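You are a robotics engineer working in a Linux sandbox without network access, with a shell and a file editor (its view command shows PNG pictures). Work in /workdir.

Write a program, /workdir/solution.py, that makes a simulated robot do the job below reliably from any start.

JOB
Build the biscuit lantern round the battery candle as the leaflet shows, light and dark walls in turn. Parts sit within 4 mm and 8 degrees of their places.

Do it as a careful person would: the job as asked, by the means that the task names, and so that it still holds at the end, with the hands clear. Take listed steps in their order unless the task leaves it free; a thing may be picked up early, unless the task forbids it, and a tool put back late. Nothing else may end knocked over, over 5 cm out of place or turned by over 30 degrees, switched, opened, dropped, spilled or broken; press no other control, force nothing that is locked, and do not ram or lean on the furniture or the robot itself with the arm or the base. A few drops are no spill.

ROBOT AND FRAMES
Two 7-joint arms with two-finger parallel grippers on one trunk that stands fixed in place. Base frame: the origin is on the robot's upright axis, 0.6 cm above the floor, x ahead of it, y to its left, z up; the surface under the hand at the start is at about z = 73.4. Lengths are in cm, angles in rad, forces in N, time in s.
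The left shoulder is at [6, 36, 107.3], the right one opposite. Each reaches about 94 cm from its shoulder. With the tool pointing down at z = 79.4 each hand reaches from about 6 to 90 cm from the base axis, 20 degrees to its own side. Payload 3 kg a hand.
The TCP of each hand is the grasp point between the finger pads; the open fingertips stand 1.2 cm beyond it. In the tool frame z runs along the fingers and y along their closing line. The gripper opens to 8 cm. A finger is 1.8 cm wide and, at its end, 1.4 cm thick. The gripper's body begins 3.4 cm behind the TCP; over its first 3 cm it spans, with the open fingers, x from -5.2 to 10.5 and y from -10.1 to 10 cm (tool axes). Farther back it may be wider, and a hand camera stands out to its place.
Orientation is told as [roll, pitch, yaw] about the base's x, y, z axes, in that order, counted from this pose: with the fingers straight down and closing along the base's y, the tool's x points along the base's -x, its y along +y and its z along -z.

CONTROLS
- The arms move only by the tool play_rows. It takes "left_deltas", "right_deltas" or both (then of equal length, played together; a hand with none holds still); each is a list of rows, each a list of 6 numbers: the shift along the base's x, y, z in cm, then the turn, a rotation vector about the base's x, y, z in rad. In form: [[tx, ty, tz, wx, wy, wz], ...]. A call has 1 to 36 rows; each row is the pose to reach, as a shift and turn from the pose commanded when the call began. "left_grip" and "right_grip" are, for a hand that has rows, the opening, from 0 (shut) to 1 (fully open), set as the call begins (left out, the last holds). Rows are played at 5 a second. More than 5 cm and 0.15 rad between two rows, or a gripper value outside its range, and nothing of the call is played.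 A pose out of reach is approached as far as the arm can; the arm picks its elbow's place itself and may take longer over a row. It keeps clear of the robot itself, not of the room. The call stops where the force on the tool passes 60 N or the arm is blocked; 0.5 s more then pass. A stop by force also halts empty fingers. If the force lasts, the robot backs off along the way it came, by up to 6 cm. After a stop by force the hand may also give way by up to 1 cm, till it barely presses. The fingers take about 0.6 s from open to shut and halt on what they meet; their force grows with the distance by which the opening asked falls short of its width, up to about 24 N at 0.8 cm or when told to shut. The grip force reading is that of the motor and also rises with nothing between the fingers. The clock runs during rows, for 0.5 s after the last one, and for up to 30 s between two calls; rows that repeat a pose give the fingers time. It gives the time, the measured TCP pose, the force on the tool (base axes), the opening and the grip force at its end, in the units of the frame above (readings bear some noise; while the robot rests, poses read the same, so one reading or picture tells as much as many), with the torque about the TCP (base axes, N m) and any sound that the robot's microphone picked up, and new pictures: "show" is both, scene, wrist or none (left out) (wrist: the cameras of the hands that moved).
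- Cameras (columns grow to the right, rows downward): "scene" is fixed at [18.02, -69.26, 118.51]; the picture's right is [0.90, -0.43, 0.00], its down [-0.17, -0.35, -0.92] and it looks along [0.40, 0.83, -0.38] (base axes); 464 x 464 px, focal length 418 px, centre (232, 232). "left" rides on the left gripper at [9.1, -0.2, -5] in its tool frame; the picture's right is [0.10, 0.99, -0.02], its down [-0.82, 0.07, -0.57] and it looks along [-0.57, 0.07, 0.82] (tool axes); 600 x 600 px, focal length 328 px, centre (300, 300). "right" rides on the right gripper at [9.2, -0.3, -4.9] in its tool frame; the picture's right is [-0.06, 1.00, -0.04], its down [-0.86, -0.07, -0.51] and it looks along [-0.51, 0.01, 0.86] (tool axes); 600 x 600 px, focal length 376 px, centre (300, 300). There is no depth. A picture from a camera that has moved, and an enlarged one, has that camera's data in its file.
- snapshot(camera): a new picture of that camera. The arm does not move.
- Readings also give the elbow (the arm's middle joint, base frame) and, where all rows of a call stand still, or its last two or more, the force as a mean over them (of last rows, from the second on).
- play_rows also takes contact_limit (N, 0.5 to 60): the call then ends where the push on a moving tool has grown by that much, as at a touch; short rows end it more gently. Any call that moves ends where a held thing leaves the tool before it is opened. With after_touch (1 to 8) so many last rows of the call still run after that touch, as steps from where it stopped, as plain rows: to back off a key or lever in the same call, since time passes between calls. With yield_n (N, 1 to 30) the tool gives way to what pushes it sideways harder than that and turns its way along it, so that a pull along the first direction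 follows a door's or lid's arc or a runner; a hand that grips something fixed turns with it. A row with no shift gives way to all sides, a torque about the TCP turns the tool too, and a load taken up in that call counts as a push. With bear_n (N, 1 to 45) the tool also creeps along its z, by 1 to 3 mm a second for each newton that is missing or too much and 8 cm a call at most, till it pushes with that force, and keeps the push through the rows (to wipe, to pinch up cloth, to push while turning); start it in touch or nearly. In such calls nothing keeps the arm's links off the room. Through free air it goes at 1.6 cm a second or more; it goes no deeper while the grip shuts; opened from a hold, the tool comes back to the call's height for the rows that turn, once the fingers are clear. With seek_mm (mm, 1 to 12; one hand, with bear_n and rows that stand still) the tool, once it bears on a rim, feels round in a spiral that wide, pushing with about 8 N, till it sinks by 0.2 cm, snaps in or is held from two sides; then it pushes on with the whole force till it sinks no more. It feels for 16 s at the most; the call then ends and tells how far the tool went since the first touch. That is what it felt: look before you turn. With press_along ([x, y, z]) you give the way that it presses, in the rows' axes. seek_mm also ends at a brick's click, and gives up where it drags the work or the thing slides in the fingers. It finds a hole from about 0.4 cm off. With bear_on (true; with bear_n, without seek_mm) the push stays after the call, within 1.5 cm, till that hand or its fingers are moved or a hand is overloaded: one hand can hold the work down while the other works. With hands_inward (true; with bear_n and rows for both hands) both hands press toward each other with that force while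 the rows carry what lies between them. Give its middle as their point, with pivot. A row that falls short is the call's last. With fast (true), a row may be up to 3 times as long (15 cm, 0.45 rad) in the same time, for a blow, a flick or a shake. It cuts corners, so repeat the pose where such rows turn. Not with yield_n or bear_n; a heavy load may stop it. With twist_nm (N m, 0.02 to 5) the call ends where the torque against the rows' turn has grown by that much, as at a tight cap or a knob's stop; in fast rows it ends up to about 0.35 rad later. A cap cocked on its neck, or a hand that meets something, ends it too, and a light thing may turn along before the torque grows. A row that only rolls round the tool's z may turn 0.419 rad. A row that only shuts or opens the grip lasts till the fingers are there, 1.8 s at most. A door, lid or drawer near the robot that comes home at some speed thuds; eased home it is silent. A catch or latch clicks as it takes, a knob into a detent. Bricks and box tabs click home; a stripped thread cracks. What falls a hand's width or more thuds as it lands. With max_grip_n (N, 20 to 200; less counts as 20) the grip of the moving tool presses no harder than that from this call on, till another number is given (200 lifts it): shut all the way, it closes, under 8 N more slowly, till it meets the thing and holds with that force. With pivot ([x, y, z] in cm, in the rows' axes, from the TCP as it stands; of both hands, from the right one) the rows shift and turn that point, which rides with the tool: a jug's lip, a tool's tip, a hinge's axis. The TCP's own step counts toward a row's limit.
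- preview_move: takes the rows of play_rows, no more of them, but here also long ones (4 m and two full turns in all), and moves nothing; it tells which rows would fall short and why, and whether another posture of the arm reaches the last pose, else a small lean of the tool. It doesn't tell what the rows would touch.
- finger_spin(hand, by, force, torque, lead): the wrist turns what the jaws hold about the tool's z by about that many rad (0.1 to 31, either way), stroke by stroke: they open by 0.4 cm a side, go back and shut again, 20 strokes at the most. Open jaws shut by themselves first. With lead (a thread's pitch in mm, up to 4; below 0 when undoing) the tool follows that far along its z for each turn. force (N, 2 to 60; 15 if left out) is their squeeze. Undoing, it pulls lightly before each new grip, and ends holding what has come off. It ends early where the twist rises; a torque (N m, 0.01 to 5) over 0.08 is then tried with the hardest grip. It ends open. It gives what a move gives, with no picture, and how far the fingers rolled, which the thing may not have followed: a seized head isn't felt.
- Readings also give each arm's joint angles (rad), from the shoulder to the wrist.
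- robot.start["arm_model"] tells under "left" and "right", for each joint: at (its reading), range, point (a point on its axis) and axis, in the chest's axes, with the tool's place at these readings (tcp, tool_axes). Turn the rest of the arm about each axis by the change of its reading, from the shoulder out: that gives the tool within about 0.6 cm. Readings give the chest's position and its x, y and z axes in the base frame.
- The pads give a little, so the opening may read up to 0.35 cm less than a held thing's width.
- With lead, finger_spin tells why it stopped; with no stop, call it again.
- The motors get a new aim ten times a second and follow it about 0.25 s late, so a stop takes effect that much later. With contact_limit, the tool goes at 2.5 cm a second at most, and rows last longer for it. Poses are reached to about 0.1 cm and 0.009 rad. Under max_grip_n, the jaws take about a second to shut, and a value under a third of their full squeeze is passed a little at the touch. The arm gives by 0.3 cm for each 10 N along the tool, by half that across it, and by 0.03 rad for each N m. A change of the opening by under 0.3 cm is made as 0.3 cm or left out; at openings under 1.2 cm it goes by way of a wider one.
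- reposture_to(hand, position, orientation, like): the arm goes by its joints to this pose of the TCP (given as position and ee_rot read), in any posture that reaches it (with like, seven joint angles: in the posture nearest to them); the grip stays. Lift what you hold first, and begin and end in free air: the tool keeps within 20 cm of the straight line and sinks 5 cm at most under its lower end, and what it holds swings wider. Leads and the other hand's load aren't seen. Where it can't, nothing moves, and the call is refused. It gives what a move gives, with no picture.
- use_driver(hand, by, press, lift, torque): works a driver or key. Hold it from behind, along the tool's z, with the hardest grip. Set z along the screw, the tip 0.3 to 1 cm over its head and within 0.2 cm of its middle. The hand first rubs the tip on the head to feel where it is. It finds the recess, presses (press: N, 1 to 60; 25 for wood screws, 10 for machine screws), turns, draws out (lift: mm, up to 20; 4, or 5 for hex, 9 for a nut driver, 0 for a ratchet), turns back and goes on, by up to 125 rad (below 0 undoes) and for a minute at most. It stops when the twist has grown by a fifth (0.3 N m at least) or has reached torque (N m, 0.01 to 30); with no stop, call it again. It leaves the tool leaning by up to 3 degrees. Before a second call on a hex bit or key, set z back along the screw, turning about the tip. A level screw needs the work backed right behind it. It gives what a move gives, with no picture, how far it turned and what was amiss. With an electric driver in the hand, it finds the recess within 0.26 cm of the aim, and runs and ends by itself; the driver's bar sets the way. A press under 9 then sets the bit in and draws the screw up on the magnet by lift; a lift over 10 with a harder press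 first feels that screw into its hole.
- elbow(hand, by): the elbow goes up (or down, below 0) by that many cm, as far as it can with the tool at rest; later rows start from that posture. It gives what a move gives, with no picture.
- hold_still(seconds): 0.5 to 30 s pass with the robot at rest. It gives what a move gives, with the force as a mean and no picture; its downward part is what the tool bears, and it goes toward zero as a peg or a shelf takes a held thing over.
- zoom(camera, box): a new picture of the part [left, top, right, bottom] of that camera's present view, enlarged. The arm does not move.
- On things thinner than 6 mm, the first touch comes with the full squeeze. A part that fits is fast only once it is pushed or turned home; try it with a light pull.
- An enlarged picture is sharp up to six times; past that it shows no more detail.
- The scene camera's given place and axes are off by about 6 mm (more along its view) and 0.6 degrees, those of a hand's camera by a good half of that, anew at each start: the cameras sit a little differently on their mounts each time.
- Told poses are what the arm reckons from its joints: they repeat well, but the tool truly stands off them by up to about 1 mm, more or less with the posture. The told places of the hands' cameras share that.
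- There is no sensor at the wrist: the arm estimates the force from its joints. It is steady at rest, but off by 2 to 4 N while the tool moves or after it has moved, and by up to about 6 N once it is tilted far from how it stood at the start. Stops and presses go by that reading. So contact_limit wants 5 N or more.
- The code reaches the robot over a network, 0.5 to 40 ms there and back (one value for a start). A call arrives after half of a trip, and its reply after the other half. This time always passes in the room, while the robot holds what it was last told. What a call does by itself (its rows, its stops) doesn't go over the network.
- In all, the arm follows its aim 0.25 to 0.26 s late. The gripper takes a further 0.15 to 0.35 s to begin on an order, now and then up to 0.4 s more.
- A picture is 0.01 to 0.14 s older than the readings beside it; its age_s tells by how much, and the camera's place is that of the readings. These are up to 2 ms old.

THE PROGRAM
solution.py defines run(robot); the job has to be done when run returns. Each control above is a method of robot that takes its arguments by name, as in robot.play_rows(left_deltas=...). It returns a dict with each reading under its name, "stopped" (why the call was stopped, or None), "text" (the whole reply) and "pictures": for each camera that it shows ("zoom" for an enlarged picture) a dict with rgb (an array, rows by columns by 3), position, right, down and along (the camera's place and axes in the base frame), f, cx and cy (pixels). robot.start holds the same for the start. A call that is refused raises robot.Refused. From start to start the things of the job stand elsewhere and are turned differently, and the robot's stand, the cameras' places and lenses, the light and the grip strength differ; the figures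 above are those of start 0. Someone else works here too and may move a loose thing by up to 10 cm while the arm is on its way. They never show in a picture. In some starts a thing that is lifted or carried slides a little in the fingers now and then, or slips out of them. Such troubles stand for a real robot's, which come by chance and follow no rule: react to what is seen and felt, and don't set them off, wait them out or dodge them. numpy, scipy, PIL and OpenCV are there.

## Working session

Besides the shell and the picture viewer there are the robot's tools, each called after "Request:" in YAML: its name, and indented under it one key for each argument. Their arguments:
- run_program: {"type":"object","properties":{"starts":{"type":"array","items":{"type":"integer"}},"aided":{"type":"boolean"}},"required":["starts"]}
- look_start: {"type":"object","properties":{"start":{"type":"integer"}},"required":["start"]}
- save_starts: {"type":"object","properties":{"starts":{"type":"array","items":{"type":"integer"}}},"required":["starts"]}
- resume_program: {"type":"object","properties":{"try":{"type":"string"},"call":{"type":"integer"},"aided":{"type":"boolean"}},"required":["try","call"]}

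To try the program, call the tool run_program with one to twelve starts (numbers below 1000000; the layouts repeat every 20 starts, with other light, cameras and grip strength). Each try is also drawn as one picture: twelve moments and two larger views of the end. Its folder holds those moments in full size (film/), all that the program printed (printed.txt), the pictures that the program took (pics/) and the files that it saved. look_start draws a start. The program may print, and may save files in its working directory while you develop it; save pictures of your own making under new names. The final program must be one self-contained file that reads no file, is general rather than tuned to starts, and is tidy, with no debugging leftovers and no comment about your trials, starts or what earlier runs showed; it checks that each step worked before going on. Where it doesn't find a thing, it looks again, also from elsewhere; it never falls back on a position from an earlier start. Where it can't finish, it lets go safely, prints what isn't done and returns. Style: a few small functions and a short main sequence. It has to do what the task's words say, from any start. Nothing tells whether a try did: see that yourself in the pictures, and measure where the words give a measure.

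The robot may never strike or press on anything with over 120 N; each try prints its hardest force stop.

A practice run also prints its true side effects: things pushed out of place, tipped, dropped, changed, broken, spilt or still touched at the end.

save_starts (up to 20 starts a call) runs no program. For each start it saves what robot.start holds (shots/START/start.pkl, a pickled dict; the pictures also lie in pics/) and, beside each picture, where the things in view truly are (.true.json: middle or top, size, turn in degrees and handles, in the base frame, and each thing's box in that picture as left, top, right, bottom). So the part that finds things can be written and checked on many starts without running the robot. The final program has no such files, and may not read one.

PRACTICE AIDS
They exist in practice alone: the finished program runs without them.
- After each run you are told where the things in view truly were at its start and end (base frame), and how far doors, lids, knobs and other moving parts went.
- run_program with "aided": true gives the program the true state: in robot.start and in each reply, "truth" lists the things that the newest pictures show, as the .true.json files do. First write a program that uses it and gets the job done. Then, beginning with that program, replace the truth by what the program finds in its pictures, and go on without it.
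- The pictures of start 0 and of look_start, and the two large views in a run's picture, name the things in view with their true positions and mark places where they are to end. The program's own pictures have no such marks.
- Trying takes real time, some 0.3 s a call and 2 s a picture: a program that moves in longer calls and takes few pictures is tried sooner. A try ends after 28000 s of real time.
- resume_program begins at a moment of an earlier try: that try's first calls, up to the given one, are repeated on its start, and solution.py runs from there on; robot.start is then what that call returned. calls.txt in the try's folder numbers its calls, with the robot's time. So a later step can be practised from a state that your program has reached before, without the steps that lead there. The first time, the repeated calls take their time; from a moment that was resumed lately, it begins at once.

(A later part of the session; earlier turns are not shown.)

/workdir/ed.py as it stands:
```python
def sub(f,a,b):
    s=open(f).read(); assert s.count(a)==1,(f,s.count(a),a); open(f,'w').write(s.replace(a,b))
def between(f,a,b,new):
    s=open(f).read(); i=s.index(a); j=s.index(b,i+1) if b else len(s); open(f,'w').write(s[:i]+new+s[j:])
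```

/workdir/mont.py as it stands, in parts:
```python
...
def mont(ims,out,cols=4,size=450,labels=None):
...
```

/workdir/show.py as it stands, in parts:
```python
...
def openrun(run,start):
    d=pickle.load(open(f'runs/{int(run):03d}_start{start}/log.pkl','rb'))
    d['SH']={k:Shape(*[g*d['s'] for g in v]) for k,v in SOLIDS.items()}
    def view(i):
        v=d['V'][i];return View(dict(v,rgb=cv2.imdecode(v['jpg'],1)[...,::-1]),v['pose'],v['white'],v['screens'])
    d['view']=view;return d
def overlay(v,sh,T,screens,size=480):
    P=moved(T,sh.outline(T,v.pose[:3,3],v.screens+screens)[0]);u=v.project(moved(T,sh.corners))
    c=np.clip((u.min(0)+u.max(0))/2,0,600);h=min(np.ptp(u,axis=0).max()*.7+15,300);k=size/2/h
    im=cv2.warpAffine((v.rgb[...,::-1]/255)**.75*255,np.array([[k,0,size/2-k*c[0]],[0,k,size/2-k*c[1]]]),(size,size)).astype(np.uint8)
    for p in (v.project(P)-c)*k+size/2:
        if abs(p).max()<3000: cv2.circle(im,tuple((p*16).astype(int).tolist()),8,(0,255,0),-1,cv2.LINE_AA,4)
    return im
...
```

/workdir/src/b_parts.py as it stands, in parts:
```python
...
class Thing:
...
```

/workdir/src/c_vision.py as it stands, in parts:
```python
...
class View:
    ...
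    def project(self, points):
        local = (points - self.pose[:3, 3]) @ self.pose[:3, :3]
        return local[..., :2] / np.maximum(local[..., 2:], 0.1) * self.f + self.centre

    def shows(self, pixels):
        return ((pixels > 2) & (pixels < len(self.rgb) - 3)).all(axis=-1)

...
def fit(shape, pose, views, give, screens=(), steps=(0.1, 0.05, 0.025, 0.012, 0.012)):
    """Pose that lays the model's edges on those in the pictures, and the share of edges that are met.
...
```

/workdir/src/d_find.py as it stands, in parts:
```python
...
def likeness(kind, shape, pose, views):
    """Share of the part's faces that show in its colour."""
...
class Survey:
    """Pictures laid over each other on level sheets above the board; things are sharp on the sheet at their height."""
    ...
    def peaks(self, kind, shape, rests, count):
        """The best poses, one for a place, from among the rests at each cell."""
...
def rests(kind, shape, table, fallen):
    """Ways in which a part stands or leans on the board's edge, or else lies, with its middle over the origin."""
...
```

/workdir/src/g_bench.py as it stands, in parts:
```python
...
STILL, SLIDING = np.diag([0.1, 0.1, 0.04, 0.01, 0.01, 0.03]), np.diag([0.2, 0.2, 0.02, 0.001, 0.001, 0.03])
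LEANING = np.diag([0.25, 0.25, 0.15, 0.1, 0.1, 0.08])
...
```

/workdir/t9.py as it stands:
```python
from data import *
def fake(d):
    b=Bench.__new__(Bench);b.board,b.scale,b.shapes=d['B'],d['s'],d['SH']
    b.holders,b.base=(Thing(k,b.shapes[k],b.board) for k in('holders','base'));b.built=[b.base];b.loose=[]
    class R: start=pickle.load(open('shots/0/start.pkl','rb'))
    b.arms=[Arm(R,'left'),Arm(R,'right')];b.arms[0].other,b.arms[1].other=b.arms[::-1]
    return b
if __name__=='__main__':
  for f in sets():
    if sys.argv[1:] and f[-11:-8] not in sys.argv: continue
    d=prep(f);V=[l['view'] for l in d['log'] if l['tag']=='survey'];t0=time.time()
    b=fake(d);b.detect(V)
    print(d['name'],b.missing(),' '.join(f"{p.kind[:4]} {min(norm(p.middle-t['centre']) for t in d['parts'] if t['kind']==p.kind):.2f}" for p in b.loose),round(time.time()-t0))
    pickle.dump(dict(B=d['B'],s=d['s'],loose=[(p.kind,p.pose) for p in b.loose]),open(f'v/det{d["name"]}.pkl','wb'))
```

View /workdir/v/a.jpg

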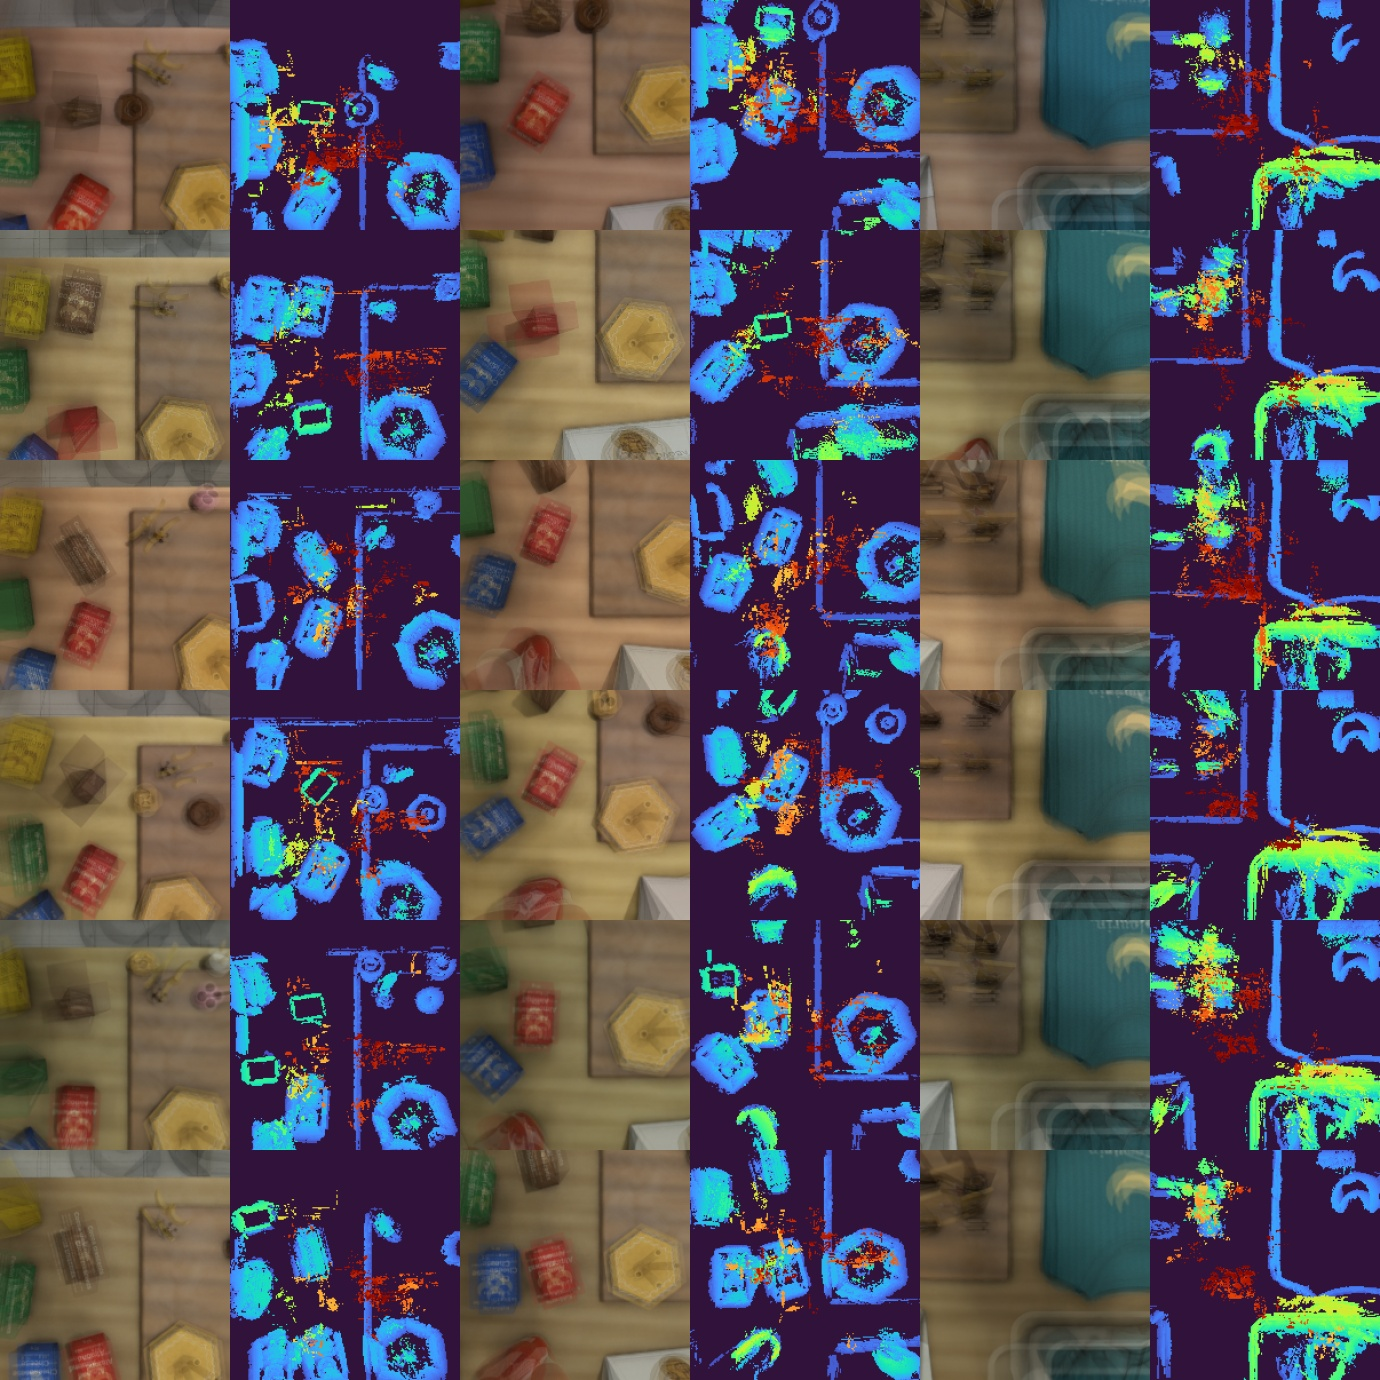

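View /workdir/v/b.jpg

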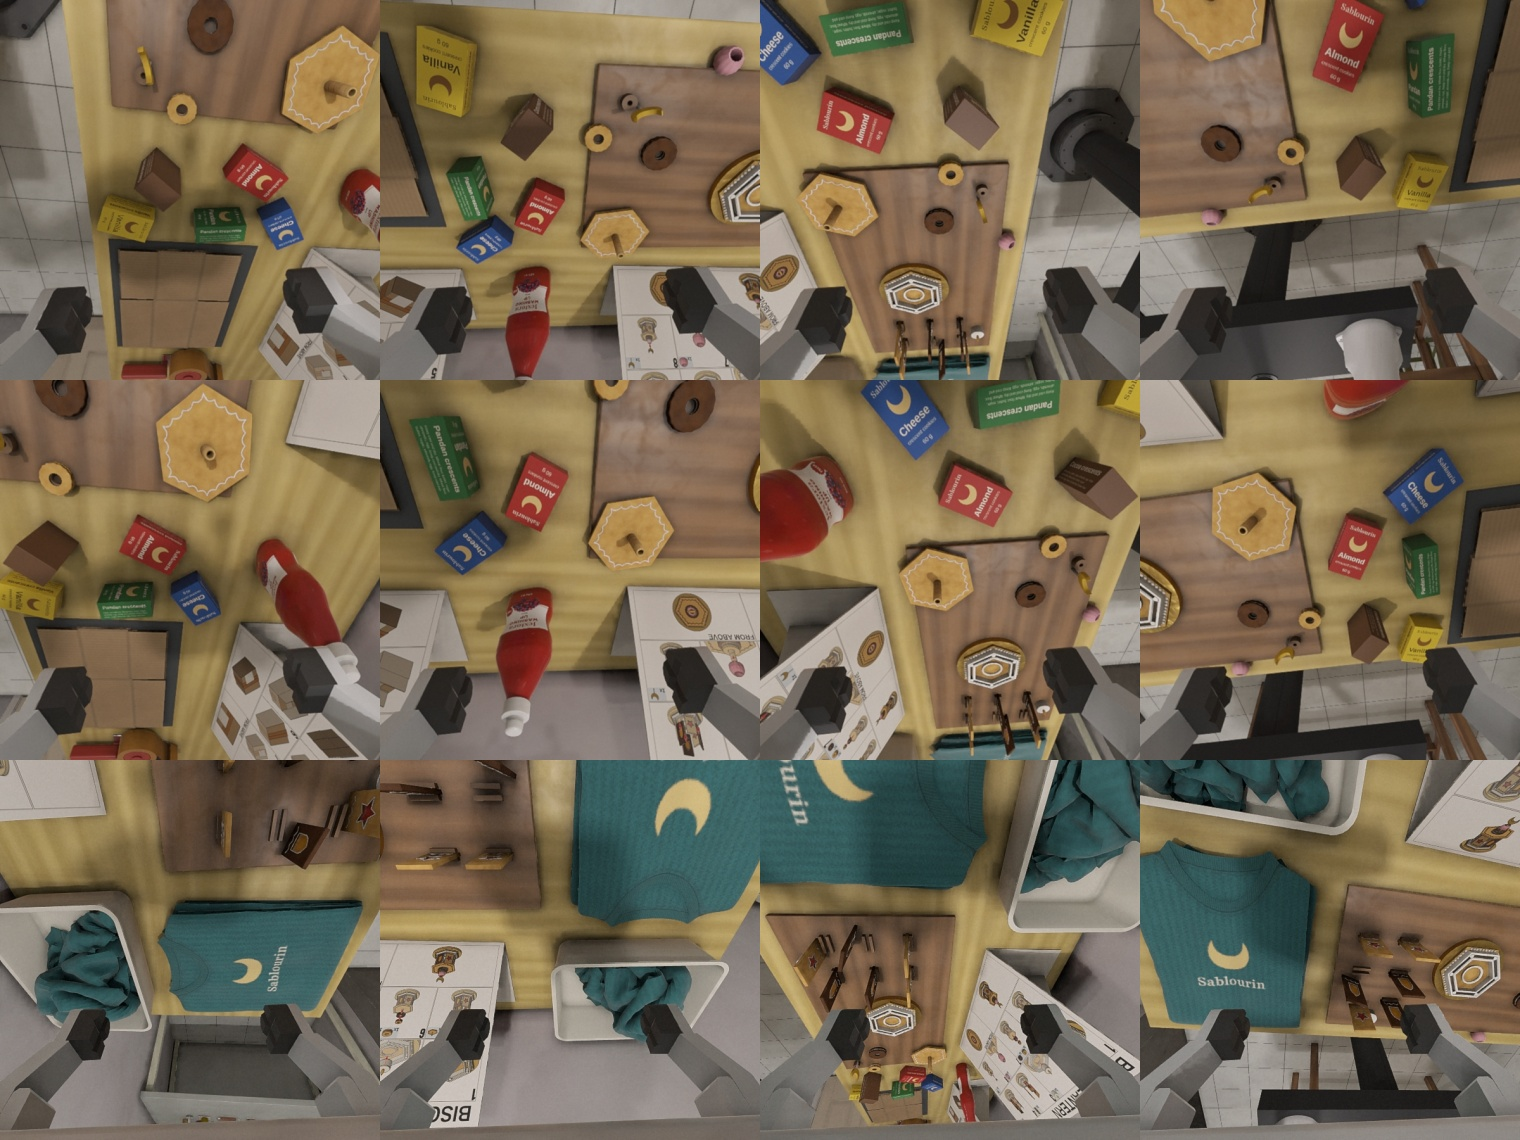

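```bash
cd /workdir; cat > t22.py <<'E'
from show import *
from t9 import fake
def bench(d,r):
    d['B']=d['board'];b=fake(d);b.built=[Thing(k,b.shapes[k],T) for k,T in r['built']];b.base=b.built[0];return b
if __name__=='__main__':
  ims=[]
  for run,s,i,kind,true in (16,205,0,'crescent',[49.3,-25.9,77.4]),(16,205,93,'crescent',[49.3,-25.9,77.4]),(16,209,0,'dome',[80.5,1,76.3]),(16,209,111,'dome',[80.5,1,76.3]):
    d=openrun(run,s);r=d['R'][i];b=bench(d,r);V=[d['view'](j) for j in r['views']]
    S=Survey(V,b.board);sh=b.shapes[kind]
    for fallen in False,True:
        for n,(sc,pose) in enumerate(S.peaks(kind,sh,rests(kind,sh,-1.2*b.scale,fallen),12)):
            p=Thing(kind,sh,pose);dist=norm(p.middle-true)
            if dist<2:
                near=sorted(V,key=lambda view: norm(view.pose[:3, 3] - p.middle) - 99 * view.shows(view.project(p.middle)))[:4]
                T,q=fit(sh,pose,near,SLIDING*1.5 if kind=='crescent' and not fallen else LEANING)
                print(s,i,fallen,n,round(sc,2),round(dist,2),'q',round(q,2),'col',round(likeness(kind,sh,T,near),2))
                if len(ims)%8==0 or fallen and len(ims)%8==4: ims+=[overlay(v,sh,T,[]) for v in near]
  mont(ims,'v/a.jpg',8,200,['']*len(ims))
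E
python3 t22.py; grep -h "survey#0" runs/01[567]*/log.txt | grep -o "MISSING.*"
```

```text
205 0 False 3 0.13 0.92 q 0.39 col 0.23
205 0 False 4 0.13 0.66 q 0.45 col 0.24
205 93 False 0 0.15 0.29 q 0.47 col 0.27
205 93 False 3 0.11 1.6 q 0.47 col 0.25
205 93 False 4 0.1 1.34 q 0.47 col 0.27
209 0 False 0 0.35 0.31 q 0.29 col 0.56
209 0 True 0 0.46 0.5 q 0.42 col 0.61
209 0 True 1 0.13 1.96 q 0.26 col 0.23
209 0 True 3 0.12 1.99 q 0.28 col 0.18
209 111 False 0 0.31 0.31 q 0.42 col 0.5
209 111 True 0 0.41 0.47 q 0.44 col 0.53
209 111 True 1 0.13 1.99 q 0.24 col 0.28
MISSING ['crescent']
MISSING ['arch wall']
MISSING ['dome']
MISSING ['star wall', 'arch wall']
```

View /workdir/v/a.jpg

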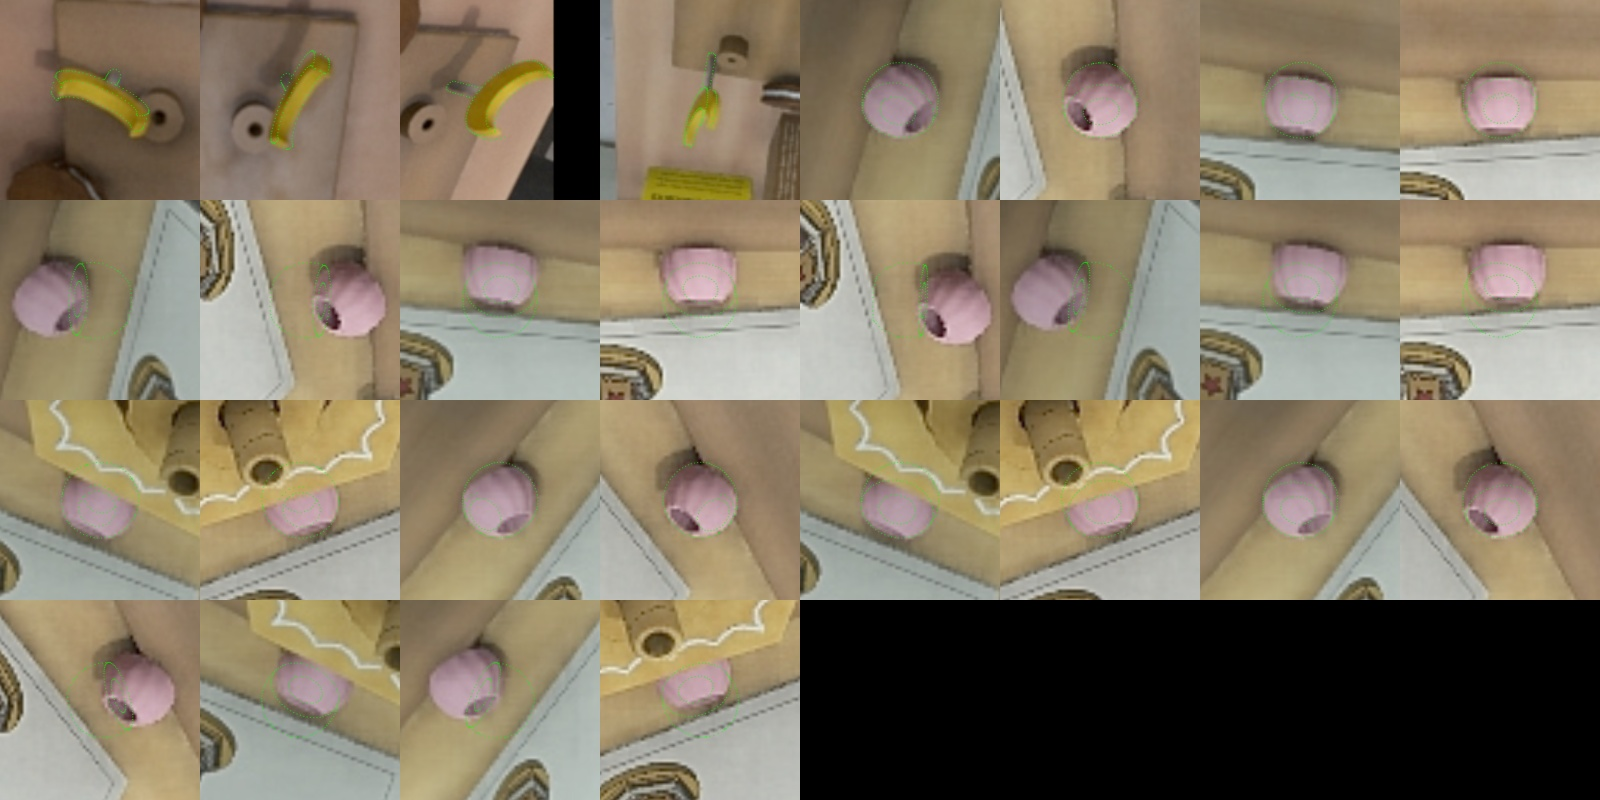

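```bash
cd /workdir && grep "survey#0" runs/01[567]*/log.txt | grep "MISSING.*wall" | cut -c1-600; python3 show.py 17:210 0 16:204 0
```

```text
runs/016_start208/log.txt:  91.7 c52 survey#0 [('small', 64.1, -9.5, 76.0, 0), ('roof', 76.3, -3.0, 78.6, 0), ('star ', 61.4, 33.4, 79.7, 0), ('large', 55.7, 29.5, 76.2, 1), ('cresc', 60.4, -7.4, 78.4, 0), ('candl', 85.3, 26.1, 77.3, 2), ('dome', 59.3, 39.3, 76.6, 2), ('star ', 72.7, 40.2, 79.7, 0), ('star ', 79.0, 40.3, 79.6, 0), ('arch ', 77.1, 33.1, 79.6, 0), ('arch ', 65.2, 39.6, 79.7, 0)] MISSING ['arch wall']
runs/017_start214/log.txt:  90.0 c52 survey#0 [('roof', 79.9, -5.9, 77.3, 0), ('small', 55.9, 11.2, 74.9, 0), ('cresc', 57.2, -12.8, 77.1, 0), ('large', 59.8, 1.7, 74.9, 0), ('candl', 48.5, 19.0, 74.8, 3), ('dome', 49.8, 11.6, 74.2, 1), ('star ', 56.6, 27.0, 78.3, 0), ('arch ', 55.3, 36.6, 78.3, 0), ('star ', 69.5, 37.2, 78.3, 0), ('arch ', 66.2, 37.2, 78.3, 0)] MISSING ['star wall', 'arch wall']
```

View /workdir/v/a.jpg

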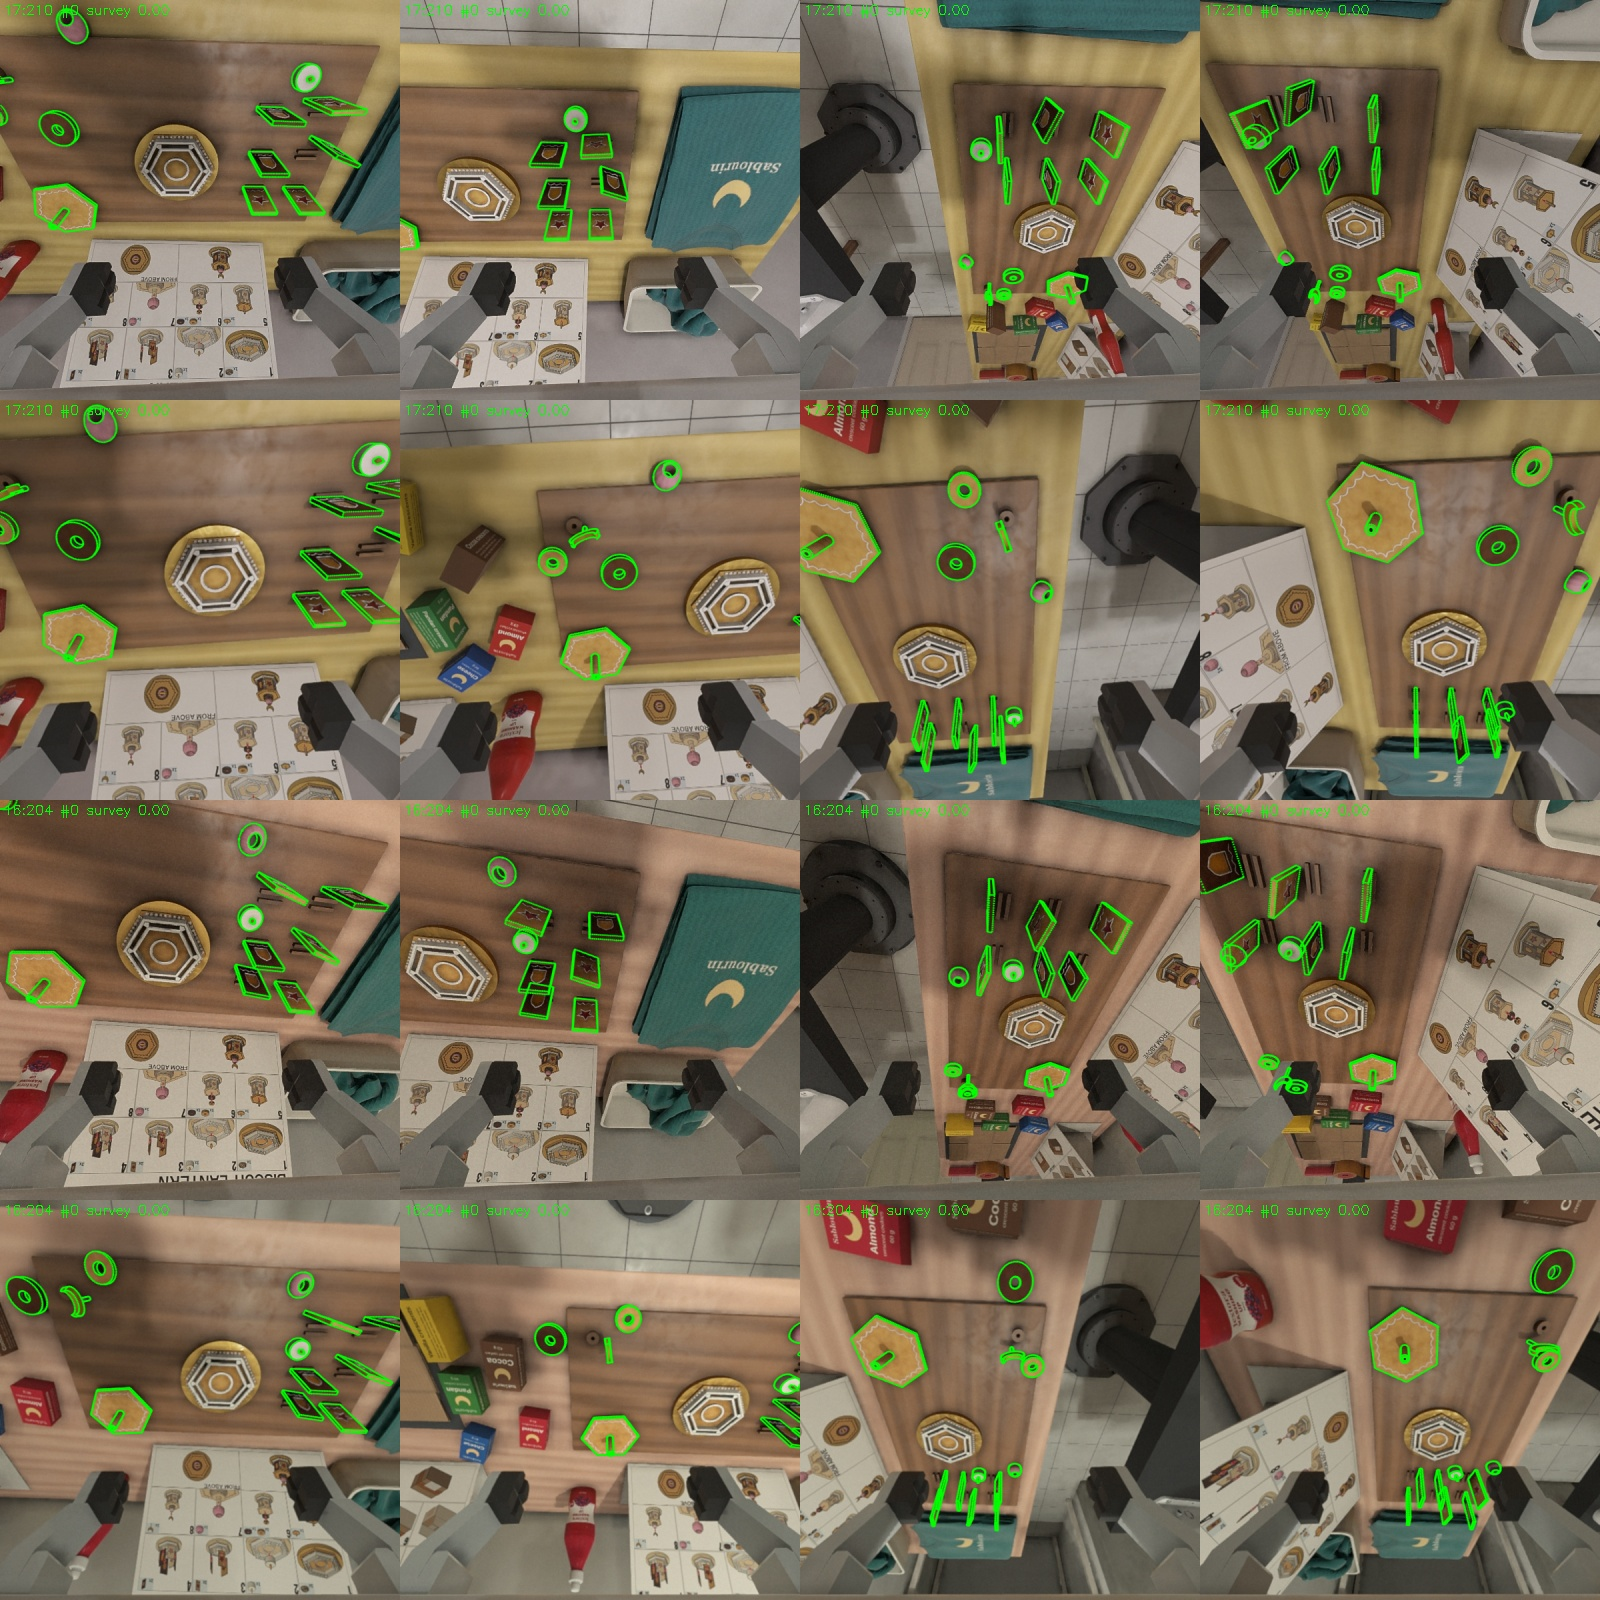

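```bash
cd /workdir && grep "survey#" runs/016_start208/log.txt | sed -n 2p | cut -c1-300; python3 - <<'E'
from ed import *
between('t22.py',"(16,205,0,",":\n    d=open","(17,214,0,'star wall',[72.7,30.3,78.2]),(17,214,0,'arch wall',[65.4,29.5,78.2])")
sub('t22.py',"kind=='crescent' and","kind!='dome' and")
E
python3 t22.py; python3 - <<'E'
import os;os.chdir('/workdir')
from show import *
for run,s in (17,214),(16,208),(16,205),(17,210):
    d=openrun(run,s);print(s,[(v['side'],v['white'].round()) for v in d['V'][15:22:5]])
E
```

```text
 487.2 c326 survey#67 [('roof', 76.2, -3.0, 78.6, 0), ('small', 64.0, -9.5, 76.0, 0), ('large', 55.7, 29.5, 76.1, 2), ('dome', 59.3, 39.3, 76.5, 2), ('cresc', 60.4, -7.5, 78.4, 0), ('arch ', 69.9, 29.4, 79.7, 0)]  []
214 0 False 2 0.55 0.18 q 0.44 col 0.57
214 0 False 1 0.48 0.19 q 0.39 col 0.46
214 [('left', array([191., 195., 185.])), ('right', array([209., 213., 206.]))]
208 [('left', array([202., 194., 181.])), ('right', array([222., 213., 202.]))]
205 [('left', array([178., 190., 202.])), ('right', array([188., 185., 191.]))]
210 [('left', array([208., 201., 196.])), ('right', array([206., 199., 193.]))]
```

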